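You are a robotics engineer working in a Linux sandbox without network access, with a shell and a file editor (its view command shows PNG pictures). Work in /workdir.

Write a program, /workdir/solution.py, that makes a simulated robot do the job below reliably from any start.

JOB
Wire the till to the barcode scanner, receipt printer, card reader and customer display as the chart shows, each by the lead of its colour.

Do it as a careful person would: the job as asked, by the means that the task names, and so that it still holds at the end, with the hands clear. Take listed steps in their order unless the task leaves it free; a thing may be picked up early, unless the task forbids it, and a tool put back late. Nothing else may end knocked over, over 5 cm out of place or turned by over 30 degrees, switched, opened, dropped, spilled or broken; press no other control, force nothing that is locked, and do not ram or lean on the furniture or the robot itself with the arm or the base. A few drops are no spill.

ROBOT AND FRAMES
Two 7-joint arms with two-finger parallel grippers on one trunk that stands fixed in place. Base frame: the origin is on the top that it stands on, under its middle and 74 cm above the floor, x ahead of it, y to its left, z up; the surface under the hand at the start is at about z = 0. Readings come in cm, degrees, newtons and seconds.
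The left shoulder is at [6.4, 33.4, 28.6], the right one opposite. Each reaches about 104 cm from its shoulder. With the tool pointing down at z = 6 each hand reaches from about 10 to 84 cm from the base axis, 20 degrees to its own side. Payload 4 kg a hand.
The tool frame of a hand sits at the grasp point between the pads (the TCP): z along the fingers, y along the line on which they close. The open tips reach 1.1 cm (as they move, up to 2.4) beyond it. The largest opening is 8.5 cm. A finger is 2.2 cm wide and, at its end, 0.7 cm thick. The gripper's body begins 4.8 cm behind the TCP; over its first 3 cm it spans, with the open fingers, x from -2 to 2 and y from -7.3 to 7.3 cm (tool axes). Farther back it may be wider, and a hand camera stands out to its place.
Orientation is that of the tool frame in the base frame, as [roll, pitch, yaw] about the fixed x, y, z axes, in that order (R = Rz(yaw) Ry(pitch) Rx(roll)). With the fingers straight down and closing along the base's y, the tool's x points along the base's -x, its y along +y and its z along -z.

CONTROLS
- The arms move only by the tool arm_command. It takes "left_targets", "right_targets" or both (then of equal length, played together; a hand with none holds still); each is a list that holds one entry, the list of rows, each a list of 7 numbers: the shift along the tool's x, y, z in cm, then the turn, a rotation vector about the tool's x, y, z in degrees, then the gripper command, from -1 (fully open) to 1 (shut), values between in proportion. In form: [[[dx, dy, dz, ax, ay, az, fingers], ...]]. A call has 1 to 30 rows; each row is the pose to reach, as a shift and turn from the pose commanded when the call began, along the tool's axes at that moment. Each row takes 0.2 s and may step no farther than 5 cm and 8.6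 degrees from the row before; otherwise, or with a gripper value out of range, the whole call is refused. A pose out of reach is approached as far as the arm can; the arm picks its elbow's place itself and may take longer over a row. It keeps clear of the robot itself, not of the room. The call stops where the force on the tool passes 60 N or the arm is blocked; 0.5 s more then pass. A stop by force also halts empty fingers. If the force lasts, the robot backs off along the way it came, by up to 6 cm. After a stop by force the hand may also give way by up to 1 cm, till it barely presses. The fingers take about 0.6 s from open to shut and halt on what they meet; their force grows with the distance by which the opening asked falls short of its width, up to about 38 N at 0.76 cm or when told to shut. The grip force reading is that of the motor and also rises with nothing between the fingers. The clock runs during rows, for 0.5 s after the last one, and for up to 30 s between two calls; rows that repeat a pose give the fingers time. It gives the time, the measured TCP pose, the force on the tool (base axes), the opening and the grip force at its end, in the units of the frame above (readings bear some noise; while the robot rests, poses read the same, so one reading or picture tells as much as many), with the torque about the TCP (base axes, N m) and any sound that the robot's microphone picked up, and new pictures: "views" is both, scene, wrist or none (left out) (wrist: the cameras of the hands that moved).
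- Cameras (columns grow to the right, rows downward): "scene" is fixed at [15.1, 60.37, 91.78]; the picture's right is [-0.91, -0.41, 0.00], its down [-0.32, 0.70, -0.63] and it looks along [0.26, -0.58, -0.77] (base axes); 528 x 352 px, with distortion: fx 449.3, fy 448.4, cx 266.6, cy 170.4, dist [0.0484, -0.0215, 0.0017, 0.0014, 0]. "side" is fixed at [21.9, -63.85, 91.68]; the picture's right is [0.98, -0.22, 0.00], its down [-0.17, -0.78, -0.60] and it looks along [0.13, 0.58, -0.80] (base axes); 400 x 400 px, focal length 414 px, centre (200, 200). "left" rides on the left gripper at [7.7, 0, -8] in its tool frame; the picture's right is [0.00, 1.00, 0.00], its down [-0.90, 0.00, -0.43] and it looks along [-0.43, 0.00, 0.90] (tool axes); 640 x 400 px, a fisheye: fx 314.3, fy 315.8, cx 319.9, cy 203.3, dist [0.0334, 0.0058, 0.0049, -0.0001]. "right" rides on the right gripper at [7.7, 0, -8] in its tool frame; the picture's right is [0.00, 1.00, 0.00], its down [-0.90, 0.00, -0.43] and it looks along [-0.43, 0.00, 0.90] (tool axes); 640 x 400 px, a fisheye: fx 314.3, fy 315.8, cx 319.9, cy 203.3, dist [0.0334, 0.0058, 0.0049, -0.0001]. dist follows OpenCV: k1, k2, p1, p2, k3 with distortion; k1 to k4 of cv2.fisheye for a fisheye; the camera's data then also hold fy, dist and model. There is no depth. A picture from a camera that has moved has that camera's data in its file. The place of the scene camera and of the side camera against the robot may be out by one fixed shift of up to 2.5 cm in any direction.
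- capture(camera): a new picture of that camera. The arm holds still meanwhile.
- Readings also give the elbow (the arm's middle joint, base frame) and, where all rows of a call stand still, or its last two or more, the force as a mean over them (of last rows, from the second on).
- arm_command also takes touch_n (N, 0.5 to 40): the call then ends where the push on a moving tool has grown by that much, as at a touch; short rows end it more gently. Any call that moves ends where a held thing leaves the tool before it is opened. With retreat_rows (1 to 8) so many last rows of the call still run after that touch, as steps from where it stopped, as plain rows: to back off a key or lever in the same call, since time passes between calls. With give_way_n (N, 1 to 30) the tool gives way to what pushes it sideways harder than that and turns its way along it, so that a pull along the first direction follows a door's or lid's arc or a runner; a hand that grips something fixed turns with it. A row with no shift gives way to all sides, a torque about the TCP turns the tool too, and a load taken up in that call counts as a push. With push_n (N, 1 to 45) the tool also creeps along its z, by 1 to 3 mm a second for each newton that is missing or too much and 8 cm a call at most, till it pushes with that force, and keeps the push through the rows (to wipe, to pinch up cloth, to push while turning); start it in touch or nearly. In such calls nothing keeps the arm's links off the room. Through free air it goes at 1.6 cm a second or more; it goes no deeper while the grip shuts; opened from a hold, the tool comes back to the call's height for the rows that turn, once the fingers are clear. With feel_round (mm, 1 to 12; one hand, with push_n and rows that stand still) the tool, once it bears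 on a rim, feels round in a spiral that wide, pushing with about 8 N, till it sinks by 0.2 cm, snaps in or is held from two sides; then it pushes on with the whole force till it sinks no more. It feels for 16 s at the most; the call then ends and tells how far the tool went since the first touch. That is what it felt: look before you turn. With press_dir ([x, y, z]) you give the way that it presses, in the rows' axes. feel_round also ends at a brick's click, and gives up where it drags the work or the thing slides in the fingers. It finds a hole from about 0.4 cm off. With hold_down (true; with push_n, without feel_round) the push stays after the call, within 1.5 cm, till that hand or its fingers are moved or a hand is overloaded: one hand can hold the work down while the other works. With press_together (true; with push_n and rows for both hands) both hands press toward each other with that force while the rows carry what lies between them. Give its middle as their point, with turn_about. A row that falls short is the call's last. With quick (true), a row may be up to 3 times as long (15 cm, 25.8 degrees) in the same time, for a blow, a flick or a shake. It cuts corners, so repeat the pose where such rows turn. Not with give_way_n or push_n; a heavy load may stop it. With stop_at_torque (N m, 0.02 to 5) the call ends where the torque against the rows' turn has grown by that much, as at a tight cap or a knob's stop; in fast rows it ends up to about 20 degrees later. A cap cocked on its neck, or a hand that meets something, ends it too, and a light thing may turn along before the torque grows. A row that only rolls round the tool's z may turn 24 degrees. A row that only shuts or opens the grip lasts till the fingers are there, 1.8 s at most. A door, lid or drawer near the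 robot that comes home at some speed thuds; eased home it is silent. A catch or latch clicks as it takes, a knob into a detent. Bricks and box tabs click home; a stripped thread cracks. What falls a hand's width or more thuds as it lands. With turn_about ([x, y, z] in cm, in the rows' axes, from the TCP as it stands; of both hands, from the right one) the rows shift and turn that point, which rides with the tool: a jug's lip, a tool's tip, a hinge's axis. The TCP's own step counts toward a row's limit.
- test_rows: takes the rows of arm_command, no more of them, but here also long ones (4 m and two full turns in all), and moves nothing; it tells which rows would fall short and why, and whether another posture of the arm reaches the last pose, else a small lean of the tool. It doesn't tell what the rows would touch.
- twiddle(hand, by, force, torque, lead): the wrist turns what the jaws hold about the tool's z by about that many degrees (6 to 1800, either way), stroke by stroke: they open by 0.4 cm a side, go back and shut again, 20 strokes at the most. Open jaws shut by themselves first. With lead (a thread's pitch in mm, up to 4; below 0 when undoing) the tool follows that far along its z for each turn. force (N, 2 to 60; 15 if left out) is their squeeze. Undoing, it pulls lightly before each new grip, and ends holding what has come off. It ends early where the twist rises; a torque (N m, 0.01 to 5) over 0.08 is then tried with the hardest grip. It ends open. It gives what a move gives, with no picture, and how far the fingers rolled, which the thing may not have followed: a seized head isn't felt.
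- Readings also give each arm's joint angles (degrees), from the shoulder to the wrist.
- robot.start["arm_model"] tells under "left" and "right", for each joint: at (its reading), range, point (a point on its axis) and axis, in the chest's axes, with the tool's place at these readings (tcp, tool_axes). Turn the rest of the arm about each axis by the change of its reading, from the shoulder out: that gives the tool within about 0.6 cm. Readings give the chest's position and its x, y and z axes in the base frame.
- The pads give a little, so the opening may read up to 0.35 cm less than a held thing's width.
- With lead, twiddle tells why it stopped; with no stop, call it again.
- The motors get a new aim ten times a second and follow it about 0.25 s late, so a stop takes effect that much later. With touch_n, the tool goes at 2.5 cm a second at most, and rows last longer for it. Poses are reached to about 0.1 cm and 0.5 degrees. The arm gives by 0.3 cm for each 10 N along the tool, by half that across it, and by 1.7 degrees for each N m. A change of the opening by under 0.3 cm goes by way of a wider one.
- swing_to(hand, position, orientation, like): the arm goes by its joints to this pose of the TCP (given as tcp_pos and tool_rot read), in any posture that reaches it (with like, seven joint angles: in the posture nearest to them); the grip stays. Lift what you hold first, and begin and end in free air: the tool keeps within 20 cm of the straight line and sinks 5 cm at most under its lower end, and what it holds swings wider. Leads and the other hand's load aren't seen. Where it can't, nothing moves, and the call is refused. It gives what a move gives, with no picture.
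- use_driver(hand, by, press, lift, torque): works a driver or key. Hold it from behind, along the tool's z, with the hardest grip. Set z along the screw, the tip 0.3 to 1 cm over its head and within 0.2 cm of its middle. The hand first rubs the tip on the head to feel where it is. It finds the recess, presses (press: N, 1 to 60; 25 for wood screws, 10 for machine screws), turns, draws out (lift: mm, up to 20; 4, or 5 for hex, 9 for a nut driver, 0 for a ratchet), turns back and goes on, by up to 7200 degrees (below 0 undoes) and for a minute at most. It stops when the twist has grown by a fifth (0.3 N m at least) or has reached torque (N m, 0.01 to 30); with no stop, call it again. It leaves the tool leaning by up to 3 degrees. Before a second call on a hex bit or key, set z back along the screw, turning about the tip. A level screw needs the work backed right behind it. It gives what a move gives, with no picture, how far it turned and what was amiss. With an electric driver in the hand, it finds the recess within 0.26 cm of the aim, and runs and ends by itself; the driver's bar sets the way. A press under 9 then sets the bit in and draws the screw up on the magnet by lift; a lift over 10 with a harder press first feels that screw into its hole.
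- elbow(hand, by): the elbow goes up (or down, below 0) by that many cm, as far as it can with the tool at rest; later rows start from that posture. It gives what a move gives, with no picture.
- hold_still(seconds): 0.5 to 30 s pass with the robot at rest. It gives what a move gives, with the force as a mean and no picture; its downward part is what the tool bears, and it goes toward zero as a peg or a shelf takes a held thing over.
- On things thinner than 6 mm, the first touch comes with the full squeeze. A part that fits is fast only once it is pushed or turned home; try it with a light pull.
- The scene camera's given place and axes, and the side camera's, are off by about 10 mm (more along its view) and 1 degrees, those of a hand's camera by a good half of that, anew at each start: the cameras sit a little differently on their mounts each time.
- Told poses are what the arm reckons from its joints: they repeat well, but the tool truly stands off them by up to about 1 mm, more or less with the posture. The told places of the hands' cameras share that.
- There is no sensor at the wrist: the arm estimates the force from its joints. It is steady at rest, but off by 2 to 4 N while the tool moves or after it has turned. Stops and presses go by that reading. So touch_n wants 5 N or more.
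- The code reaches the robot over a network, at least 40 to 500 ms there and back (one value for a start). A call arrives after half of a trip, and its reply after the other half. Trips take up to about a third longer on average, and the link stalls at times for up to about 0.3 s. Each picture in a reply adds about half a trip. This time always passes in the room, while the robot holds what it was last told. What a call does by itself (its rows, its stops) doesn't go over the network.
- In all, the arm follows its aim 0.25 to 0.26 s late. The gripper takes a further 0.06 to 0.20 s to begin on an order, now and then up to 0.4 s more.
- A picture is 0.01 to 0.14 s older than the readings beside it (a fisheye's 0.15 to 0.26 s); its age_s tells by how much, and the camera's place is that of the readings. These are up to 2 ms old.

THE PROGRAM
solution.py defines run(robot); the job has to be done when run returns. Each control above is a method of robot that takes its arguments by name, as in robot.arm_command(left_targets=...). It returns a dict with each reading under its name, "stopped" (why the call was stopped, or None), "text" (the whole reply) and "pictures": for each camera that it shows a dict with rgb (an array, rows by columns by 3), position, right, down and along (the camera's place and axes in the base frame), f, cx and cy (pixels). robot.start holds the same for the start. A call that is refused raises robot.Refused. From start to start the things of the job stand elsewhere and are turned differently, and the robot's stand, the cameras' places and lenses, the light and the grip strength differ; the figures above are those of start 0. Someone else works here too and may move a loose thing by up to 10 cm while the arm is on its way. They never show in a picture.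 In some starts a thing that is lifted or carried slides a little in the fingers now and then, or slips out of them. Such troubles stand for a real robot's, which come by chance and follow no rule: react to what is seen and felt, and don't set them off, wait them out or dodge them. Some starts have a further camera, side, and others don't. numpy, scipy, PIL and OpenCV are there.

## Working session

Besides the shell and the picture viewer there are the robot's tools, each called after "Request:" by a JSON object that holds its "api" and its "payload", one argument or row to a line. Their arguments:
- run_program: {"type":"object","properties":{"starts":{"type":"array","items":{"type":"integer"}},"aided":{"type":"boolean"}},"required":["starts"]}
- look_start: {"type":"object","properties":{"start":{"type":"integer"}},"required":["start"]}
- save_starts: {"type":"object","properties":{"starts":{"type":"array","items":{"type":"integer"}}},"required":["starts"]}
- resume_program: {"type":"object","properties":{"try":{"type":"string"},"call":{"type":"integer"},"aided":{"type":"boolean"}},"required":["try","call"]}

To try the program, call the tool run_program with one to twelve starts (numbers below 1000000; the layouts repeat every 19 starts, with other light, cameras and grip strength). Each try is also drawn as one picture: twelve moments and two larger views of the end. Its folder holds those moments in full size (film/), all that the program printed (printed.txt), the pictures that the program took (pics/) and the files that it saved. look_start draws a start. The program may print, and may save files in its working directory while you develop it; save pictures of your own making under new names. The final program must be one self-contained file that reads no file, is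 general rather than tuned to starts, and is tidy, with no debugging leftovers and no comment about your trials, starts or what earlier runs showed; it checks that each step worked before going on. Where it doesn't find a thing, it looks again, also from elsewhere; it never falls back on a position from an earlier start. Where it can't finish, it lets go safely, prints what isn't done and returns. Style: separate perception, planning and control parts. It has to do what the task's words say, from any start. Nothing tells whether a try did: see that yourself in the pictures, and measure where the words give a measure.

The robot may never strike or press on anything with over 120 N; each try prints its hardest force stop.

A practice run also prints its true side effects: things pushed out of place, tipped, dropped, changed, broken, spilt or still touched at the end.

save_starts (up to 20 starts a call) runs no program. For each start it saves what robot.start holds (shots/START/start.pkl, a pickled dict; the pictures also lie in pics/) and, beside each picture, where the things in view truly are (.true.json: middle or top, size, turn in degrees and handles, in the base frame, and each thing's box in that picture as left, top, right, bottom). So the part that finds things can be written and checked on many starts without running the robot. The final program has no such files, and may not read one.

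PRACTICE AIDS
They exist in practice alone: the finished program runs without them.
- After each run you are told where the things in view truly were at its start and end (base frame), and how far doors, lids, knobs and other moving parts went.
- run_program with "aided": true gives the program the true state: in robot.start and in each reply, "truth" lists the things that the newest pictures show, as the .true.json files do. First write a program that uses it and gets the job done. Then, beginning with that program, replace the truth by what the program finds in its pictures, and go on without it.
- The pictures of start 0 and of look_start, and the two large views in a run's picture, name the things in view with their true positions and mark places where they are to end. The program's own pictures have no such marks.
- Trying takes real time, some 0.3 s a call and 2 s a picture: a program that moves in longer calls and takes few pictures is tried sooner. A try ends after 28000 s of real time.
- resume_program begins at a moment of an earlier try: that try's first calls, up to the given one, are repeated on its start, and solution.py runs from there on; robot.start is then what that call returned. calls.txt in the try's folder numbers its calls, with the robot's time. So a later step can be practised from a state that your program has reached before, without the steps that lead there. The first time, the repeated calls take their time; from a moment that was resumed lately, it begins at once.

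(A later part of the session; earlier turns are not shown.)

Request:
{"api": "run_program", "payload": {
  "starts": [60,79,89,94,68,64,62,71,59,63,67,58],
  "aided": true
}}

```text
start 60: the simulator could not run this start; take another

start 79: the program ran to its end; ended at 775 s after 340 calls; force stops 0; side effects: none; picture: runs/020_start79/film.png
truly, at the start (base frame, cm): red lead middle [27.3, -10.0, 0.3]; red plug middle [29.4, 6.7, 0.6], turned 1.0 degrees; red plug middle [24.6, 6.6, 0.6], turned 1.0 degrees; yellow lead middle [37.4, -18.5, 0.3]; yellow plug middle [40.5, -1.9, 0.6], turned -2.0 degrees; yellow plug middle [35.7, -1.7, 0.6], turned -2.0 degrees; blue lead middle [30.6, 48.5, 0.3]; blue plug middle [35.5, 32.2, 0.7], turned -172.0 degrees; blue plug middle [30.7, 31.5, 0.7], turned -171.0 degrees; green lead middle [39.0, 29.7, 2.9]; green plug middle [35.6, 15.3, 0.6], turned 157.0 degrees; green plug middle [31.2, 17.2, 0.6], turned 157.0 degrees; barcode scanner middle [49.5, 46.0, 6.6], turned -90.0 degrees; receipt printer middle [46.9, 33.2, 4.7], turned -87.0 degrees; wiring chart middle [69.0, 50.0, 13.3], turned -89.0 degrees; till middle [49.5, 10.0, 9.7], turned -90.0 degrees
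truly, at the end (base frame, cm): red lead middle [28.5, 26.2, 1.0]; red plug middle [41.6, 7.1, 2.8], turned -90.0 degrees; red plug middle [41.7, 46.0, 2.8], turned -90.0 degrees; yellow lead middle [31.9, 14.7, 1.6]; yellow plug middle [39.0, 32.3, 2.8], turned -74.0 degrees; yellow plug middle [41.6, 18.5, 2.9], turned -84.0 degrees; blue lead middle [25.8, 0.9, 1.1]; blue plug middle [41.8, 12.9, 2.8], turned -90.0 degrees; blue plug middle [41.3, -11.4, 2.8], turned -97.0 degrees; green lead middle [35.7, -1.3, 1.9]; green plug middle [41.7, 1.3, 2.8], turned -90.0 degrees; green plug middle [41.4, -25.0, 2.8], turned -99.0 degrees; barcode scanner middle [49.6, 46.0, 6.6], turned -90.0 degrees; receipt printer middle [47.0, 33.2, 4.7], turned -87.0 degrees; wiring chart middle [69.0, 50.0, 13.3], turned -89.0 degrees; till middle [49.6, 10.0, 9.7], turned -90.0 degrees
0.    0.02 -0.1   1.1   0.27] [-19.0, -0.9, 4.3] snap
#187   check ('green', 'till') -0.13
#187 ('green', 'device') [31.1 19.9  0.6] -96 0.94 ('right', 5.5)
#195   grip [-1.3  0.  -0. ] 2.8 0.07 width 1.2
#200   sight True [ 40.9  -25.     2.79] -4.3 [ 40.94 -25.     2.79] -3.9
#203   slip [-0.01 -0.19] 1.2
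#203   line up [ 0.11  0.02 -0.    0.    0.    0.  ]
      #206 arm_command snap None
#206   push {'push_n': 20.0} [ 1.49 -0.11 -0.07 -0.1   1.1   0.09] [-10.0, 0.5, 1.3] snap
#210   check ('green', 'device') -0.16
#210 ('blue', 'device') [30.1 34.3  0.7] -80 0.92 ('right', 8.0)
#220   grip [-0.4  0.   0. ] 3.2 0.0 width 1.61
#226   sight True [ 40.71 -11.27   2.8 ] -6.7 [ 40.72 -11.27   2.8 ] -6.8
#229   slip [-0.04  0.02] 1.61
#229   line up [ 0.02  0.01 -0.    0.    0.    0.  ]
      #232 arm_command snap None
#232   push {'push_n': 20.0} [ 1.65 -0.06 -0.05 -0.1   0.6   0.16] [-9.5, 0.2, 2.0] snap
#236   check ('blue', 'device') -0.18
#236 ('blue', 'till') [35.4 32.5  0.7] -81 0.96 ('left', 9.8)
#243   stale [(array([36.3, 28.3,  0.7]), 72, 0.71)]
#243 ('blue', 'till') [36.3 28.3  0.7] 72 0.71 ('left', 5.3)
#245   shift 0.35 [32.4 22.6  2.4] [28.4 22.9  2.4] right 0.92
#254   grip [-6.4  0.1 -3. ] 1.6 0.26 width 0.23
#259 ('blue', 'till') [34.8 22.6  0.7] -1 0.72 ('right', 1.4)
#264   shift 0.08 [31.2 22.6  2.4] [28.6 30.2  2.4] right 0.92
#269   grip [-3.4 -0.   3. ] 2.4 0.0 width 0.23
#275 ('blue', 'till') [31.8 31.2  0.7] 16 0.72 ('left', 9.7)
#284   stale [(array([31.1, 32.3,  0.7]), 54, 0.97)]
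#284 ('blue', 'till') [31.1 32.3  0.7] 54 0.97 None
#286   shift 0.0 [30.9 32.1  2.5] [30.2 26.1  2.5] right 0.96
#296   grip [-0.4  0.   0. ] 3.2 0.0 width 1.61
#302 ('blue', 'till') [30.4 26.4  0.7] 54 0.72 ('right', 3.2)
#311   grip [-0.4 -0.  -0. ] 3.2 0.0 width 1.61
#315   sight True [42.87 12.92  2.79] 0.2 [42.93 12.91  2.8 ] 0.2
#318   slip [0.15 1.1 ] 1.61
#318   line up [ 0.13 -0.02 -0.    0.    0.   -0.  ]
      #321 arm_command snap None
#321   push {'push_n': 20.0} [ 0.02  0.03 -0.07 -0.2   1.2   0.17] [-19.6, -6.1, 3.7] snap
#325   check ('blue', 'till') -0.13
#328   check ('green', 'device') -0.2
#328   check ('blue', 'device') -0.18
#330   check ('blue', 'till') -0.12
#330   check ('green', 'till') -0.09
#330   check ('yellow', 'till') 0.04
#332   check ('red', 'till') -0.08
#338   check ('yellow', 'device') 0.1
#340   check ('red', 'device') 0.03
#340 All four leads are plugged in at both ends.
wall 2652 cpu 176 sim 774.5 calls 341 pics 64

start 89: the program ran to its end; ended at 969 s after 381 calls; force stops 0; side effects: none; picture: runs/020_start89/film.png
truly, at the start (base frame, cm): red lead middle [28.2, -11.0, 0.3]; red plug middle [24.1, 5.3, 0.6], turned 22.0 degrees; red plug middle [19.7, 3.5, 0.6], turned 22.0 degrees; yellow lead middle [42.3, -8.7, 4.0]; yellow plug middle [37.7, 5.3, 0.6], turned 32.0 degrees; yellow plug middle [33.7, 2.8, 0.6], turned 32.0 degrees; blue lead middle [23.3, 36.0, 0.3]; blue plug middle [25.7, 19.2, 0.7], turned -180.0 degrees; blue plug middle [20.9, 19.2, 0.7], turned -180.0 degrees; green lead middle [37.3, 35.1, 0.3]; green plug middle [37.5, 17.9, 0.6], turned 152.0 degrees; green plug middle [33.2, 20.2, 0.6], turned 152.0 degrees; barcode scanner middle [46.4, 46.7, 6.6], turned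 -89.0 degrees; receipt printer middle [49.5, 32.5, 4.7], turned -90.0 degrees; card reader middle [49.5, -11.0, 4.0], turned -90.0 degrees; wiring chart middle [69.7, 42.6, 13.3], turned -93.0 degrees
truly, at the end (base frame, cm): red lead middle [30.1, 23.6, 1.2]; red plug middle [41.6, 7.0, 2.8], turned -89.0 degrees; red plug middle [41.6, 46.7, 2.8], turned -88.0 degrees; yellow lead middle [32.3, 18.2, 1.7]; yellow plug middle [41.6, 32.5, 2.8], turned 91.0 degrees; yellow plug middle [41.4, 18.8, 2.8], turned -95.0 degrees; blue lead middle [26.1, 1.7, 0.9]; blue plug middle [41.8, 12.8, 2.8], turned -90.0 degrees; blue plug middle [41.8, -11.0, 2.8], turned -90.0 degrees; green lead middle [32.7, -4.7, 2.1]; green plug middle [41.2, -24.4, 2.8], turned -84.0 degrees; green plug middle [41.5, 1.2, 2.8], turned -89.0 degrees; receipt printer middle [49.5, 32.5, 4.7], turned -90.0 degrees; barcode scanner middle [49.6, 46.8, 6.6], turned -90.0 degrees; till middle [49.5, 10.0, 9.7], turned -90.0 degrees; wiring chart middle [69.7, 42.6, 13.3], turned -93.0 degrees
array([37.4, 17.7,  0.6]), -118, 0.95), (array([33.3, 20.1,  0.6]), -120, 0.94)]
#258 ('green', 'till') [33.3 20.1  0.6] -120 0.94 ('right', 4.3)
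#266   shift 0.37 [34.5 21.9  2.8] [32.5 25.4  2.8] right 0.95
#272   grip [-1.8  0.   0. ] 2.8 0.38 width 1.2
#278 ('green', 'till') [31.6 23.8  0.6] -121 0.72 ('right', 2.4)
#287   grip [-0.4  0.  -0. ] 2.8 0.0 width 1.2
#291   sight True [42.95  1.3   2.72] 0.1 [42.93  1.29  2.74] 0.1
#294   slip [0.02 0.08] 1.2
#294   line up [ 0.1  -0.02 -0.    0.    0.   -0.  ]
      #297 arm_command snap None
#297   push {'push_n': 20.0} [-0.17 -0.03  0.02 -0.01  1.6   0.49] [-19.8, -0.8, 4.7] snap
#301   check ('green', 'till') -0.08
#301 ('green', 'device') [37.7 17.1  0.6] -137 0.93 ('right', 7.1)
#303   shift 0.16 [37.2 16.4  2.8] [31.7 22.2  2.8] right 0.95
#308   grip [1.2 0.  0. ] 1.95 0.14 width 1.2
#314 ('green', 'device') [31.9 23.3  0.6] -102 0.72 ('right', 5.0)
#317   stale [(array([32.7, 22.8,  0.6]), -127, 0.93)]
#317   shift 5.53 [31.6  6.2  2.4] [33.7 -1.6  2.4] right 0.72
#321   grip [  16.9    3.2 -153.2] 1.6 5.64 width 0.2
#329 ('green', 'device') [38.9 22.4  0.6] -88 0.84 ('right', 6.6)
#331   shift 0.16 [38.7 26.9  2.4] [27.8 25.3  2.4] right 0.95
      #334 arm_command None stopped in row 9 (right hand): the force on the tool changed by as much as was asked; the commanded pose now lies on the row's line, as far along as the tool got
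#334   SETBACK the right fingers came down on something
#335 ('green', 'device') [38.9 23.   0.6] -88 0.95 ('right', 5.0)
#337   rake 0.3 [40.4 23.   2.6] [36.4 23.   2.6] right 0.95
#343 ('green', 'device') [36.1 23.   0.6] -88 0.95 ('right', 5.5)
#352   grip [-0.4  0.  -0. ] 2.8 0.05 width 1.2
#357   sight True [ 39.59 -24.52   2.79] 5.3 [ 39.61 -24.55   2.79] 5.6
#360   slip [ 0.1  -0.28] 1.2
#360   line up [ 0.03 -0.01 -0.    0.    0.    0.  ]
#363   push {'push_n': 20.0} [ 2.32 -0.04 -0.01 -0.    0.2   0.23] [-3.9, 0.4, 2.1] 
      #364 arm_command snap None
#364   push {'push_n': 20.0} [ 2.82 -0.    0.01 -0.11  1.4   0.43] [-20.0, 0.2, 8.3] snap
#368   check ('green', 'device') -0.06
#370   check ('blue', 'device') -0.12
#370   check ('green', 'device') -0.04
#373   check ('green', 'till') 0.0
#373   check ('blue', 'till') -0.06
#373   check ('yellow', 'till') 0.19
#375   check ('red', 'till') -0.05
#381   check ('red', 'device') 0.14
#381   check ('yellow', 'device') 0.17
#381 All four leads are plugged in at both ends.
wall 3040 cpu 223 sim 969.3 calls 382 pics 67

start 94: the program ran to its end; ended at 763 s after 340 calls; force stops 0; side effects: none; picture: runs/020_start94/film.png
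truly, at the start (base frame, cm): red lead middle [28.9, -8.1, 0.3]; red plug middle [28.1, 8.7, 0.6], turned 11.0 degrees; red plug middle [23.4, 7.8, 0.6], turned 11.0 degrees; yellow lead middle [39.5, -8.6, 3.1]; yellow plug middle [37.1, 6.6, 0.6], turned 14.0 degrees; yellow plug middle [32.5, 5.5, 0.6], turned 14.0 degrees; blue lead middle [22.6, 34.2, 0.3]; blue plug middle [24.5, 17.3, 0.7], turned 178.0 degrees; blue plug middle [19.7, 17.5, 0.7], turned 178.0 degrees; green lead middle [36.1, 33.9, 0.3]; green plug middle [35.2, 16.7, 0.6], turned 153.0 degrees; green plug middle [30.9, 18.9, 0.6], turned 153.0 degrees; barcode scanner middle [49.5, 46.0, 6.6], turned -90.0 degrees; card reader middle [45.9, -10.8, 4.0], turned -84.0 degrees; receipt printer middle [49.5, 32.5, 4.7], turned -90.0 degrees; wiring chart middle [69.8, 45.9, 13.3], turned -86.0 degrees
truly, at the end (base frame, cm): red lead middle [29.7, 23.6, 1.3]; red plug middle [41.6, 7.1, 2.8], turned -90.0 degrees; red plug middle [41.6, 46.0, 2.8], turned -90.0 degrees; yellow lead middle [32.3, 14.8, 2.7]; yellow plug middle [41.4, 32.0, 2.8], turned -76.0 degrees; yellow plug middle [41.6, 18.7, 2.8], turned -90.0 degrees; blue lead middle [26.1, -0.1, 1.2]; blue plug middle [41.8, 12.9, 2.8], turned -90.0 degrees; blue plug middle [39.6, -11.6, 2.8], turned -84.0 degrees; green lead middle [32.8, -3.7, 2.6]; green plug middle [40.6, -25.5, 2.8], turned -89.0 degrees; green plug middle [41.7, 1.3, 2.8], turned -90.0 degrees; receipt printer middle [49.6, 32.5, 4.7], turned -90.0 degrees; barcode scanner middle [49.6, 46.0, 6.6], turned -90.0 degrees; till middle [49.6, 10.0, 9.7], turned -90.0 degrees; wiring chart middle [69.8, 45.9, 13.3], turned -86.0 degrees
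9] -0.2 [42.89 46.    2.8 ] -0.2
#210   slip [-0.04  2.12] 1.72
#210   line up [ 0.08 -0.01 -0.    0.    0.   -0.  ]
      #213 arm_command snap None
#213   push {'push_n': 20.0} [0.06 0.02 0.   0.1  1.3  0.05] [-19.7, -1.4, 5.1] snap
#217   check ('red', 'device') 0.05
#217 ('green', 'till') [30.9 18.9  0.6] -116 0.93 ('right', 5.5)
#226   shift 0.08 [32.4 21.6  2.4] [30.  24.8  2.4] right 0.96
#231   grip [-2.9 -0.   3. ] 2.4 0.0 width 0.62
#237 ('green', 'till') [28.7 22.2  0.6] -117 0.72 ('right', 2.7)
#246   grip [-0.4  0.  -0. ] 2.8 0.0 width 1.21
#250   sight True [42.84  1.33  2.8 ] -0.0 [42.88  1.31  2.8 ] -0.0
#253   slip [0.01 0.39] 1.21
#253   line up [ 0.13 -0.   -0.    0.    0.   -0.  ]
      #256 arm_command snap None
#256   push {'push_n': 20.0} [-0.15  0.02  0.02 -0.5   1.3   0.32] [-20.8, -4.5, 5.3] snap
#260   check ('green', 'till') -0.2
#260 ('green', 'device') [38.3 13.1  0.6] -97 0.93 ('right', 5.5)
#262   rake 0.34 [39.9 15.7  2.6] [36.4 15.7  2.6] right 0.96
#268 ('green', 'device') [35.9 13.3  0.6] -98 0.96 ('right', 5.4)
#271   shift 0.22 [35.9 15.5  2.4] [26.3  5.3  2.4] right 0.95
#275   grip [-2.9  0.   0. ] 1.6 0.26 width 0.62
      #279 arm_command None stopped in row 9 (right hand): the force on the tool changed by as much as was asked; the commanded pose now lies on the row's line, as far along as the tool got
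#281 ('green', 'device') [27.1  2.5  0.6] -73 0.72 ('right', 4.7)
#290   grip [-0.3  0.   0. ] 2.8 0.0 width 1.17
#294   sight True [ 40.71 -25.43   2.79] 1.3 [ 40.75 -25.45   2.79] 1.6
#297   slip [ 0.3  -7.93] 1.17
#297   SETBACK the green plug has slipped in the fingers
#299   put away [ 33.5 -23.6   0.6]
#305 ('green', 'device') [ 33.5 -23.6   0.6] 2 0.72 ('right', 3.1)
#313   grip [-0.3  0.  -0. ] 2.8 0.0 width 1.17
#317   sight True [ 40.75 -25.45   2.79] 1.6 [ 40.75 -25.44   2.79] 1.6
#320   slip [0.13 0.97] 1.17
#320   line up [ 0.01  0.02 -0.    0.    0.   -0.  ]
      #323 arm_command snap None
#323   push {'push_n': 20.0} [ 1.22 -0.02 -0.07  0.    0.2  -0.26] [-5.1, 2.2, -0.4] snap
#327   check ('green', 'device') -0.07
#329   check ('green', 'device') -0.03
#329   check ('blue', 'device') -0.15
#332   check ('green', 'till') -0.18
#332   check ('blue', 'till') -0.14
#332   check ('yellow', 'till') -0.06
#334   check ('red', 'till') -0.14
#340   check ('yellow', 'device') 0.34
#340   check ('red', 'device') 0.12
#340 All four leads are plugged in at both ends.
wall 2781 cpu 190 sim 763.4 calls 341 pics 66

start 68: the program ran to its end; ended at 1212 s after 541 calls; force stops 0; side effects: none; picture: runs/020_start68/film.png
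truly, at the start (base frame, cm): red lead middle [26.0, -18.5, 0.3]; red plug middle [28.7, -1.9, 0.6], turned -1.0 degrees; red plug middle [23.9, -1.8, 0.6], turned -1.0 degrees; yellow lead middle [36.6, -5.1, 0.3]; yellow plug middle [37.9, 12.0, 0.6], turned 16.0 degrees; yellow plug middle [33.3, 10.7, 0.6], turned 16.0 degrees; blue lead middle [29.6, 43.3, 0.5]; blue plug middle [27.3, 26.4, 0.7], turned 169.0 degrees; blue plug middle [22.1, 28.0, 0.7], turned 163.0 degrees; green lead middle [29.9, 40.3, 0.3]; green plug middle [38.7, 26.0, 0.6], turned -162.0 degrees; green plug middle [34.3, 24.1, 0.6], turned -159.0 degrees; card reader middle [46.1, -11.2, 4.0], turned -88.0 degrees; till middle [49.5, 10.0, 9.7], turned -90.0 degrees; receipt printer middle [49.5, 32.5, 4.7], turned -90.0 degrees; customer display middle [46.5, -24.6, 7.3], turned -95.0 degrees
truly, at the end (base frame, cm): red lead middle [22.7, 29.7, 1.1]; red plug middle [35.4, 13.2, 0.6], turned -129.0 degrees; red plug middle [38.9, 41.6, 3.0], turned -60.0 degrees; yellow lead middle [26.2, 24.9, 1.0]; yellow plug middle [41.6, 32.5, 2.8], turned -89.0 degrees; yellow plug middle [41.6, 18.7, 2.8], turned -90.0 degrees; blue lead middle [32.1, 30.9, 1.5]; blue plug middle [41.8, 12.9, 2.8], turned -90.0 degrees; blue plug middle [17.6, 30.0, 0.7], turned 162.0 degrees; green lead middle [27.8, -10.6, 1.0]; green plug middle [41.3, -24.4, 2.8], turned -95.0 degrees; green plug middle [41.7, 1.3, 2.8], turned -90.0 degrees; receipt printer middle [49.6, 32.5, 4.7], turned -90.0 degrees; barcode scanner middle [46.3, 44.9, 6.6], turned -67.0 degrees; till middle [49.6, 10.0, 9.7], turned -90.0 degrees
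ce') [17.8 30.2  0.7] -108 0.96 ('right', 3.9)
#468   SETBACK the right hand was held up on its way
#469 ('blue', 'device') [17.8 30.2  0.7] -108 0.97 ('right', 6.7)
#473   SETBACK the right hand was held up on its way
#474 ('blue', 'device') [17.8 30.2  0.7] -108 0.97 ('right', 4.2)
#477   SETBACK the right hand was held up on its way
#478 ('blue', 'device') [17.8 30.2  0.7] -108 0.96 ('right', 6.7)
#482   SETBACK the right hand was held up on its way
#483 ('blue', 'device') [17.8 30.2  0.7] -108 0.97 ('right', 4.2)
#486   SETBACK the right hand was held up on its way
#486 ('blue', 'device') [17.8 30.2  0.7] -108 0.97 ('right', 4.0)
#489   SETBACK the right hand was held up on its way
#490 ('blue', 'device') [17.8 30.2  0.7] -108 0.97 ('right', 6.7)
#490   swing refused swing_to was refused: it found no way there; nothing moved right [17. 27. 18.] [  59.   84. -119.   58.  100.  118.  -44.] [17. 26. 18.] [ 54.  63. -75.  61.  59.  92. -40.]
#495   SETBACK the right hand was held up on its way
#496 ('blue', 'device') [17.8 30.2  0.7] -108 0.97 ('right', 4.2)
#499   SETBACK the right hand was held up on its way
#500 ('blue', 'device') [17.8 30.2  0.7] -108 0.97 ('right', 6.6)
#504   SETBACK the right hand was held up on its way
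#505 ('blue', 'device') [17.8 30.3  0.7] -108 0.96 ('right', 4.2)
#508   SETBACK the right hand was held up on its way
#508 ('blue', 'device') [17.8 30.2  0.7] -108 0.97 ('right', 4.0)
#511   SETBACK the right hand was held up on its way
#512 ('blue', 'device') [17.8 30.2  0.7] -108 0.96 ('right', 5.3)
#512   swing refused swing_to was refused: it found no way there; nothing moved right [17. 27. 18.] [ 56.  64. -74.  58.  60.  91. -38.] [17. 26. 18.] [ 64.  50. -38.  61.  29.  78. -25.]
#515   SETBACK the right hand was held up on its way
#516 ('blue', 'device') [17.8 30.2  0.7] -108 0.97 ('right', 5.3)
#520   SETBACK the right hand was held up on its way
#520 ('blue', 'device') [17.8 30.2  0.7] -108 0.96 ('right', 4.1)
#523   SETBACK the right hand was held up on its way
#524 ('blue', 'device') [17.8 30.2  0.7] -108 0.97 ('right', 4.0)
#528   SETBACK the right hand was held up on its way
#529 ('blue', 'device') [17.8 30.2  0.7] -108 0.97 ('right', 3.9)
#533   SETBACK the right hand was held up on its way
#534 ('blue', 'device') [17.8 30.2  0.7] -108 0.96 ('right', 6.7)
#538   SETBACK the right hand was held up on its way
#539 Not done: the blue lead isn't seen to be home in the device
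wall 3313 cpu 280 sim 1211.8 calls 540 pics 104

start 64: the program ran to its end; ended at 990 s after 424 calls; force stops 0; side effects: none; picture: runs/020_start64/film.png
truly, at the start (base frame, cm): red lead middle [28.4, -7.4, 0.3]; red plug middle [22.2, 8.2, 0.6], turned 30.0 degrees; red plug middle [18.0, 5.8, 0.6], turned 30.0 degrees; yellow lead middle [33.8, -13.2, 0.4]; yellow plug middle [32.8, 3.5, 0.6], turned 12.0 degrees; yellow plug middle [28.5, 2.5, 0.6], turned 23.0 degrees; blue lead middle [22.2, 35.2, 0.5]; blue plug middle [24.6, 18.3, 0.7], turned -180.0 degrees; blue plug middle [19.8, 18.4, 0.7], turned -180.0 degrees; green lead middle [24.7, 27.0, 0.3]; green plug middle [34.4, 13.4, 0.6], turned -160.0 degrees; green plug middle [30.2, 10.9, 0.6], turned -152.0 degrees; receipt printer middle [47.6, 31.4, 4.7], turned -88.0 degrees; barcode scanner middle [49.5, 46.0, 6.6], turned -90.0 degrees; wiring chart middle [70.5, 43.0, 13.3], turned -87.0 degrees; card reader middle [46.7, -10.1, 4.0], turned -89.0 degrees
truly, at the end (base frame, cm): red lead middle [30.4, 26.2, 1.3]; red plug middle [41.6, 46.0, 2.7], turned -90.0 degrees; red plug middle [41.6, 7.0, 2.8], turned -90.0 degrees; yellow lead middle [25.7, 22.1, 1.8]; yellow plug middle [39.7, 31.0, 2.8], turned 92.0 degrees; yellow plug middle [41.6, 18.6, 2.8], turned -90.0 degrees; blue lead middle [26.5, 4.7, 1.0]; blue plug middle [41.8, 12.9, 2.8], turned -90.0 degrees; blue plug middle [41.8, -9.9, 2.8], turned -91.0 degrees; green lead middle [26.3, -10.5, 0.9]; green plug middle [41.7, 1.2, 2.8], turned -90.0 degrees; green plug middle [41.7, -25.1, 2.8], turned -91.0 degrees; till middle [49.6, 10.0, 9.7], turned -90.0 degrees; barcode scanner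 middle [49.6, 46.0, 6.6], turned -90.0 degrees; receipt printer middle [47.7, 31.4, 4.7], turned -88.0 degrees; card reader middle [49.6, -9.9, 4.0], turned -90.0 degrees
lue', 'till') [24.  22.9  0.7] -146 0.96 ('right', 5.3)
#298   grip [-0.3  0.  -0. ] 3.2 0.0 width 1.61
#302   sight True [42.84 12.92  2.8 ] 0.2 [42.87 12.9   2.8 ] 0.2
#305   slip [0.01 3.04] 1.61
#305   line up [ 0.05 -0.09 -0.    0.    0.    0.  ]
      #308 arm_command snap None
#308   push {'push_n': 20.0} [ 0.01  0.04 -0.06 -0.5   1.    0.41] [-19.1, -5.7, 4.2] snap
#312   check ('blue', 'till') -0.01
#312 ('blue', 'device') [17.7 17.9  0.7] -96 0.94 ('right', 4.6)
#320   grip [-0.3  0.  -0. ] 3.2 0.0 width 1.61
#324   sight True [ 40.08 -10.22   2.77] 1.6 [ 40.07 -10.24   2.79] 1.2
#327   slip [0.05 1.54] 1.61
#327   line up [ 0.01  0.02 -0.    0.    0.    0.  ]
#330   push {'push_n': 20.0} [ 2.17  0.11 -0.07 -0.1   0.1   0.32] [-3.6, 0.0, -4.0] 
      #331 arm_command snap None
#331   push {'push_n': 20.0} [ 2.91  0.23 -0.02 -0.3   1.    0.53] [-21.4, 0.2, 5.4] snap
#335   check ('blue', 'device') -0.01
#335 ('red', 'till') [19.3 -4.7  0.6] 147 0.92 ('left', 7.3)
#349   grip [-0.7  0.  -0. ] 3.3 0.05 width 1.71
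#353   sight True [42.84  7.14  2.8 ] 0.2 [42.86  7.11  2.81] 0.2
#356   slip [-0.19  1.95] 1.68
#356   line up [ 0.04 -0.1  -0.    0.    0.   -0.  ]
      #359 arm_command snap None
#359   push {'push_n': 20.0} [-0.14  0.01  0.05  0.21  1.2  -0.59] [-19.8, 2.2, 8.1] snap
#363   check ('red', 'till') -0.01
#363 ('red', 'device') [22.6 -1.2  0.5] 173 0.93 ('left', 10.9)
#365   shift 0.97 [24.6 -1.3  2.8] [24.1 -5.3  2.8] left 0.93
#370   grip [-1.8  0.  -0. ] 2.8 0.96 width 1.71
#376 ('red', 'device') [22.3 -5.   0.6] 173 0.72 ('left', 8.6)
#379   shift 0.08 [24.7 -3.7  2.4] [27.4 -6.6  2.4] left 0.93
#383   grip [-2.9 -0.   3. ] 1.6 0.05 width 0.63
#389 ('red', 'device') [24.6 -7.1  0.6] -170 0.72 ('left', 2.7)
#398   grip [-0.3 -0.   0. ] 3.3 0.0 width 1.68
#403   sight True [42.82 45.95  2.8 ] 0.1 [42.83 45.97  2.8 ] 0.3
#406   slip [-0.18  4.49] 1.68
#406   line up [ 0.1  0.  -0.   0.   0.   0. ]
      #409 arm_command snap None
#409   push {'push_n': 20.0} [-0.11 -0.04  0.05 -0.5   1.3   0.25] [-19.3, 0.9, 6.1] snap
#413   check ('red', 'device') 0.01
#416   check ('green', 'device') -0.01
#416   check ('blue', 'device') 0.03
#419   check ('yellow', 'till') 0.07
#419   check ('green', 'till') -0.09
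#419   check ('blue', 'till') -0.02
#421   check ('yellow', 'device') 0.09
#421   check ('red', 'till') -0.02
#423   check ('red', 'device') -0.02
#423 All four leads are plugged in at both ends.
wall 3060 cpu 179 sim 989.8 calls 424 pics 71

start 62: the program ran to its end; ended at 585 s after 261 calls; force stops 0; side effects: none; picture: runs/020_start62/film.png
truly, at the start (base frame, cm): red lead middle [30.0, -11.6, 0.3]; red plug middle [24.9, 4.4, 0.6], turned 26.0 degrees; red plug middle [20.5, 2.3, 0.6], turned 26.0 degrees; yellow lead middle [37.5, -12.4, 0.4]; yellow plug middle [37.1, 4.7, 0.6], turned 31.0 degrees; yellow plug middle [33.0, 2.3, 0.6], turned 31.0 degrees; blue lead middle [30.8, 44.9, 0.3]; blue plug middle [35.6, 28.6, 0.7], turned -172.0 degrees; blue plug middle [30.8, 27.9, 0.7], turned -172.0 degrees; green lead middle [34.9, 34.2, 0.3]; green plug middle [36.9, 19.5, 0.6], turned -152.0 degrees; green plug middle [32.7, 17.2, 0.6], turned -152.0 degrees; barcode scanner middle [46.5, 45.2, 6.6], turned -92.0 degrees; receipt printer middle [49.5, 32.5, 4.7], turned -90.0 degrees; card reader middle [46.6, -12.0, 4.0], turned -96.0 degrees; wiring chart middle [71.5, 37.4, 13.3], turned -90.0 degrees
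truly, at the end (base frame, cm): red lead middle [27.4, 25.7, 0.9]; red plug middle [41.6, 7.1, 2.8], turned -90.0 degrees; red plug middle [39.8, 45.5, 2.8], turned -92.0 degrees; yellow lead middle [27.8, 20.7, 1.3]; yellow plug middle [41.7, 32.5, 2.8], turned -90.0 degrees; yellow plug middle [41.6, 18.7, 2.8], turned -89.0 degrees; blue lead middle [26.6, 4.0, 1.1]; blue plug middle [41.8, 12.9, 2.8], turned -90.0 degrees; blue plug middle [41.5, -11.8, 2.8], turned -95.0 degrees; green lead middle [34.5, -1.7, 1.5]; green plug middle [41.6, 1.3, 2.8], turned -90.0 degrees; green plug middle [41.6, -24.3, 2.8], turned -90.0 degrees; receipt printer middle [49.6, 32.5, 4.7], turned -90.0 degrees; barcode scanner middle [47.7, 45.2, 6.6], turned -92.0 degrees; till middle [49.5, 10.0, 9.7], turned -90.0 degrees; wiring chart middle [71.5, 37.4, 13.3], turned -90.0 degrees
   #128 arm_command snap None
#128   push {'push_n': 20.0} [ 1.5   0.02  0.03 -0.3   0.6   0.13] [-11.2, 0.2, 5.4] snap
#132   check ('green', 'device') -0.06
#132 ('red', 'till') [24.7  4.3  0.6] 107 0.92 ('left', 5.9)
#145   grip [-0.4 -0.   0. ] 2.8 0.12 width 1.71
#149   sight True [42.82  7.14  2.82] 0.2 [42.86  7.14  2.82] 0.2
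#152   slip [-0.11 -1.16] 1.71
#152   line up [ 0.03  0.04 -0.    0.    0.   -0.  ]
      #155 arm_command snap None
#155   push {'push_n': 20.0} [-0.21  0.01  0.04  0.4   1.1  -0.31] [-20.4, 1.6, 8.1] snap
#159   check ('red', 'till') -0.01
#159 ('red', 'device') [21.7  5.3  0.6] 86 0.93 ('left', 10.6)
#167   grip [-0.3  0.   0. ] 3.3 0.0 width 1.71
#174   sight True [39.84 45.49  2.79] -2.0 [39.84 45.5   2.8 ] -2.0
#177   slip [-0.16 -1.48] 1.71
#177   line up [-0.04  0.   -0.    0.    0.    0.  ]
      #180 arm_command snap None
#180   push {'push_n': 20.0} [ 0.94  0.06  0.02 -0.    0.4   0.22] [-5.4, 1.3, 3.6] snap
#184   check ('red', 'device') -0.24
#184 ('blue', 'till') [32.7 27.7  0.7] -88 0.95 ('right', 4.7)
#197   grip [-0.4  0.  -0. ] 2.7 0.0 width 1.61
#201   sight True [42.83 12.94  2.8 ] 0.2 [42.85 12.91  2.8 ] 0.2
#204   slip [-0.01 -0.29] 1.61
#204   line up [ 0.11 -0.05 -0.    0.    0.   -0.  ]
      #207 arm_command snap None
#207   push {'push_n': 20.0} [-0.22  0.04  0.04 -0.5   1.2   0.3 ] [-20.1, -7.5, 6.0] snap
#211   check ('blue', 'till') -0.08
#211 ('blue', 'device') [28.7 26.2  0.7] -62 0.82 ('right', 3.1)
#213   shift 0.1 [29.2 25.4  2.5] [29.  19.4  2.5] right 0.96
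#218   grip [1.2 0.  0. ] 3.2 0.1 width 1.61
#224 ('blue', 'device') [28.4 20.4  0.7] -62 0.72 ('right', 2.4)
#233   grip [-0.3  0.  -0. ] 3.2 0.0 width 1.61
#237   sight True [ 40.02 -11.21   2.77] -5.6 [ 40.02 -11.29   2.78] -5.6
#240   slip [-0.05  1.28] 1.61
#240   line up [ 0.05 -0.07 -0.    0.    0.    0.  ]
#243   push {'push_n': 20.0} [ 1.3  -0.06 -0.   -0.2   0.2   0.1 ] [-4.6, 1.3, 1.4] 
      #244 arm_command snap None
#244   push {'push_n': 20.0} [ 2.51 -0.21  0.03 -0.5   1.1   0.5 ] [-20.0, 1.0, 5.5] snap
#248   check ('blue', 'device') -0.2
#250   check ('green', 'device') -0.06
#250   check ('blue', 'device') -0.16
#252   check ('green', 'till') -0.04
#252   check ('blue', 'till') -0.09
#252   check ('yellow', 'till') 0.05
#254   check ('red', 'till') 0.01
#261   check ('red', 'device') -0.24
#261   check ('yellow', 'device') -0.1
#261 All four leads are plugged in at both ends.
wall 2356 cpu 170 sim 584.4 calls 262 pics 55

start 71: the simulator could not run this start; take another

start 59: the program ran to its end; ended at 1053 s after 420 calls; force stops 0; side effects: none; picture: runs/020_start59/film.png
truly, at the start (base frame, cm): red lead middle [22.3, 12.1, 0.3]; red plug middle [34.0, 24.6, 0.6], turned -17.0 degrees; red plug middle [29.4, 26.0, 0.6], turned -17.0 degrees; yellow lead middle [20.2, -3.8, 0.3]; yellow plug middle [32.9, 7.8, 0.6], turned -23.0 degrees; yellow plug middle [28.5, 9.6, 0.6], turned -23.0 degrees; blue lead middle [52.1, 50.2, 0.3]; blue plug middle [47.5, 33.9, 0.7], turned 157.0 degrees; blue plug middle [43.1, 35.7, 0.7], turned 158.0 degrees; green lead middle [48.4, 38.0, 0.3]; green plug middle [45.5, 21.3, 0.6], turned 163.0 degrees; green plug middle [40.9, 22.9, 0.6], turned 162.0 degrees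; card reader middle [34.3, -7.4, 4.0], turned -135.0 degrees; till middle [48.5, 9.1, 9.7], turned -136.0 degrees; barcode scanner middle [72.3, 33.7, 6.6], turned -135.0 degrees; customer display middle [24.7, -17.0, 7.3], turned -135.0 degrees
truly, at the end (base frame, cm): red lead middle [46.2, 31.0, 2.7]; red plug middle [68.1, 38.0, 2.8], turned -134.0 degrees; red plug middle [41.3, 12.5, 2.8], turned -136.0 degrees; yellow lead middle [45.4, 29.8, 3.0]; yellow plug middle [59.4, 29.0, 2.8], turned -135.0 degrees; yellow plug middle [49.5, 20.6, 2.8], turned -135.0 degrees; blue lead middle [36.4, 19.4, 2.1]; blue plug middle [45.5, 16.4, 2.8], turned -135.0 degrees; blue plug middle [28.9, -2.0, 2.8], turned -136.0 degrees; green lead middle [23.2, 13.5, 0.7]; green plug middle [45.6, 26.5, 0.6], turned -83.0 degrees; green plug middle [19.2, -11.4, 2.8], turned -136.0 degrees; receipt printer middle [65.1, 23.3, 4.7], turned -135.0 degrees; barcode scanner middle [73.7, 32.4, 6.6], turned -134.0 degrees; till middle [48.9, 8.9, 9.7], turned -135.0 degrees; till roll middle [29.0, -43.1, 3.3], turned -110.0 degrees
ill') [37.6 23.6  0.7] -119 0.9 ('right', 4.3)
#274   shift 0.1 [37.4 23.3  2.5] [34.5 18.   2.5] right 0.97
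#280   grip [ 0.6  0.  -0. ] 3.2 0.07 width 1.6
#286 ('blue', 'till') [34.7 18.5  0.7] -119 0.72 ('right', 1.6)
#295   grip [-0.4 -0.  -0. ] 3.2 0.0 width 1.6
#299   sight True [45.91 15.88  2.84] -45.8 [45.97 15.82  2.83] -45.8
#302   slip [-0.06 -1.21] 1.6
#302   line up [ 0.28 -0.01 -0.    0.    0.    0.  ]
      #305 arm_command snap None
#305   push {'push_n': 20.0} [-0.14 -0.02  0.01 -0.01  1.5   0.82] [-10.2, 14.5, -4.2] snap
#309   check ('blue', 'till') -0.35
#309 ('blue', 'device') [41.5 35.6  0.7] -70 0.95 ('left', 5.7)
#324   grip [-0.7  0.  -0. ] 3.2 0.05 width 1.6
#329   sight True [29.55 -2.89  2.8 ] -45.3 [29.55 -2.85  2.81] -45.3
#332   slip [0.14 0.04] 1.6
#332   line up [ 0.04  0.05 -0.    0.    0.    0.  ]
      #335 arm_command snap None
#335   push {'push_n': 20.0} [ 0.06  0.05 -0.04  0.1   1.   -0.27] [-14.5, 14.5, 6.1] snap
#339   check ('blue', 'device') 0.01
#339 ('red', 'till') [35.  34.7  0.6] 62 0.92 ('left', 6.5)
#343   shift 0.09 [33.3 31.4  2.4] [33.4 37.4  2.4] left 0.94
#347   grip [-3.4  0.1 -3. ] 1.6 0.07 width 0.24
#353 ('red', 'till') [35.1 40.4  0.6] 62 0.72 ('left', 5.8)
#362   grip [-0.4 -0.   0. ] 2.45 0.0 width 1.72
#366   sight True [41.8  11.77  2.82] -45.8 [42.15 11.43  2.81] -45.8
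#369   slip [-0.16  0.55] 1.72
#369   line up [ 0.04  0.03 -0.    0.    0.    0.  ]
      #372 arm_command snap None
#372   push {'push_n': 20.0} [-0.3   0.04  0.04 -0.31  1.1   0.53] [-14.5, 13.2, 9.6] snap
#376   check ('red', 'till') 0.07
#376 ('red', 'device') [39.7 37.8  0.6] 88 0.93 ('left', 6.6)
#385   grip [-0.4  0.  -0. ] 3.3 0.0 width 1.68
#389   sight True [67.65 38.23  2.81] -44.5 [67.61 38.23  2.81] -44.4
#392   slip [-0.13 -1.21] 1.72
#392   line up [-0.   -0.01 -0.    0.    0.    0.  ]
      #395 arm_command snap None
#395   push {'push_n': 20.0} [ 1.58  0.16  0.06 -0.1   0.5   0.11] [-3.6, 3.3, 0.6] snap
#399   check ('red', 'device') -0.21
#403   check ('blue', 'device') 0.08
#403   check ('green', 'device') 0.08
#406   check ('yellow', 'till') -0.28
#406   check ('blue', 'till') -0.36
#406   check ('green', 'till') None
#411   check ('red', 'till') 0.16
#411   check ('green', 'till') None
#413   check ('green', 'till') None
#420   check ('yellow', 'device') -0.18
#420   check ('red', 'device') -0.19
#420 Not done: the green lead isn't seen to be home in the till
wall 3081 cpu 217 sim 1052.8 calls 421 pics 75

start 63: the program ran to its end; ended at 681 s after 277 calls; force stops 0; side effects: none; picture: runs/020_start63/film.png
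truly, at the start (base frame, cm): red lead middle [16.3, 5.9, 0.3]; red plug middle [27.4, 18.5, 0.6], turned -33.0 degrees; red plug middle [23.4, 21.2, 0.6], turned -33.0 degrees; yellow lead middle [18.0, -5.0, 0.3]; yellow plug middle [30.0, 7.0, 0.6], turned -33.0 degrees; yellow plug middle [26.0, 9.6, 0.6], turned -33.0 degrees; blue lead middle [47.0, 37.3, 0.3]; blue plug middle [32.6, 27.2, 0.7], turned 116.0 degrees; blue plug middle [31.8, 32.0, 0.7], turned 130.0 degrees; green lead middle [51.7, 35.0, 0.4]; green plug middle [40.6, 22.5, 0.6], turned 133.0 degrees; green plug middle [37.6, 25.6, 0.6], turned 125.0 degrees; card reader middle [33.5, -5.0, 4.0], turned -141.0 degrees; till middle [48.5, 9.3, 9.7], turned -134.0 degrees; customer display middle [23.1, -15.5, 7.3], turned -137.0 degrees; receipt printer middle [63.1, 25.7, 4.7], turned -139.0 degrees
truly, at the end (base frame, cm): red lead middle [44.9, 33.8, 1.3]; red plug middle [41.0, 12.3, 2.8], turned -133.0 degrees; red plug middle [69.1, 38.5, 2.8], turned -135.0 degrees; yellow lead middle [41.9, 35.7, 1.8]; yellow plug middle [58.1, 31.7, 2.8], turned -139.0 degrees; yellow plug middle [48.8, 20.9, 2.9], turned -133.0 degrees; blue lead middle [26.4, 19.3, 0.9]; blue plug middle [45.0, 16.4, 2.8], turned -131.0 degrees; blue plug middle [29.6, -0.9, 2.8], turned -140.0 degrees; green lead middle [24.2, 11.6, 1.3]; green plug middle [37.1, 8.0, 2.8], turned -133.0 degrees; green plug middle [19.1, -11.3, 2.8], turned -137.0 degrees; receipt printer middle [63.3, 25.6, 4.7], turned -139.0 degrees; barcode scanner middle [74.7, 32.8, 6.6], turned -135.0 degrees; till roll middle [29.0, -43.1, 3.3], turned -110.0 degrees; till middle [48.8, 9.1, 9.7], turned -132.0 degrees
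ommand snap None
#142   push {'push_n': 20.0} [ 2.12 -0.37 -0.01 -0.31  1.    0.71] [-16.4, 12.2, -3.1] snap
#146   check ('blue', 'device') -0.07
#146 ('red', 'till') [27.3 18.4  0.6] 32 0.94 ('right', 2.8)
#154   grip [-0.4  0.   0. ] 3.3 0.0 width 1.71
#158   sight True [41.69 11.91  2.78] -43.2 [41.74 11.86  2.79] -43.2
#161   slip [ 0.02 -1.05] 1.71
#161   line up [ 0.22  0.06 -0.    0.    0.   -0.  ]
      #164 arm_command snap None
#164   push {'push_n': 20.0} [-0.22 -0.03  0.05  0.09  1.4   0.54] [-14.7, 12.7, -0.4] snap
#168   check ('red', 'till') -0.26
#168 ('red', 'device') [26.7 23.8  0.6] 8 0.93 None
#170   shift 0.07 [23.7 23.4  2.4] [26.  20.1  2.4] right 0.93
#174   grip [-2.9  0.  -3. ] 2.4 0.02 width 0.64
#180 ('red', 'device') [28.9 20.5  0.6] 7 0.72 ('left', 14.2)
#195   grip [-0.4  0.   0. ] 3.3 0.0 width 1.68
#200   sight True [69.78 37.68  2.72] -44.9 [69.81 37.69  2.75] -44.9
#203   slip [-0.08 -1.48] 1.68
#203   line up [ 0.14  0.06 -0.    0.    0.    0.  ]
      #206 arm_command snap None
#206   push {'push_n': 20.0} [-0.07  0.07  0.02 -0.7   1.3  -0.06] [-19.4, 7.6, 6.8] snap
#210   check ('red', 'device') -0.01
#210 ('green', 'till') [40.4 22.7  0.6] -137 0.92 ('right', 5.0)
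#223   grip [-0.7  0.  -0. ] 2.8 0.0 width 1.19
#227   sight True [37.7   7.69  2.78] -43.2 [37.75  7.61  2.79] -43.2
#230   slip [0.1  1.86] 1.19
#230   line up [ 0.21 -0.03 -0.    0.    0.    0.  ]
      #233 arm_command snap None
#233   push {'push_n': 20.0} [ 0.54 -0.19 -0.07 -0.7   0.7   0.75] [-12.9, 6.7, -3.0] snap
#237   check ('green', 'till') -0.71
#237 ('green', 'device') [35.7 25.8  0.6] -89 0.94 ('right', 4.8)
#245   grip [-1.3  0.   0. ] 1.95 0.26 width 1.19
#251   sight True [ 18.36 -10.73   2.8 ] -46.7 [ 18.49 -10.76   2.79] -47.0
#254   slip [0.09 1.92] 1.19
#254   line up [ 0.09  0.08 -0.    0.    0.   -0.  ]
#257   push {'push_n': 20.0} [ 1.63  0.08 -0.09 -0.1   0.2  -0.09] [-4.8, 2.5, -0.4] 
      #258 arm_command snap None
#258   push {'push_n': 20.0} [ 2.23 -0.02 -0.04 -0.3   1.    0.21] [-17.4, 9.8, -0.1] snap
#262   check ('green', 'device') 0.05
#264   check ('green', 'device') 0.05
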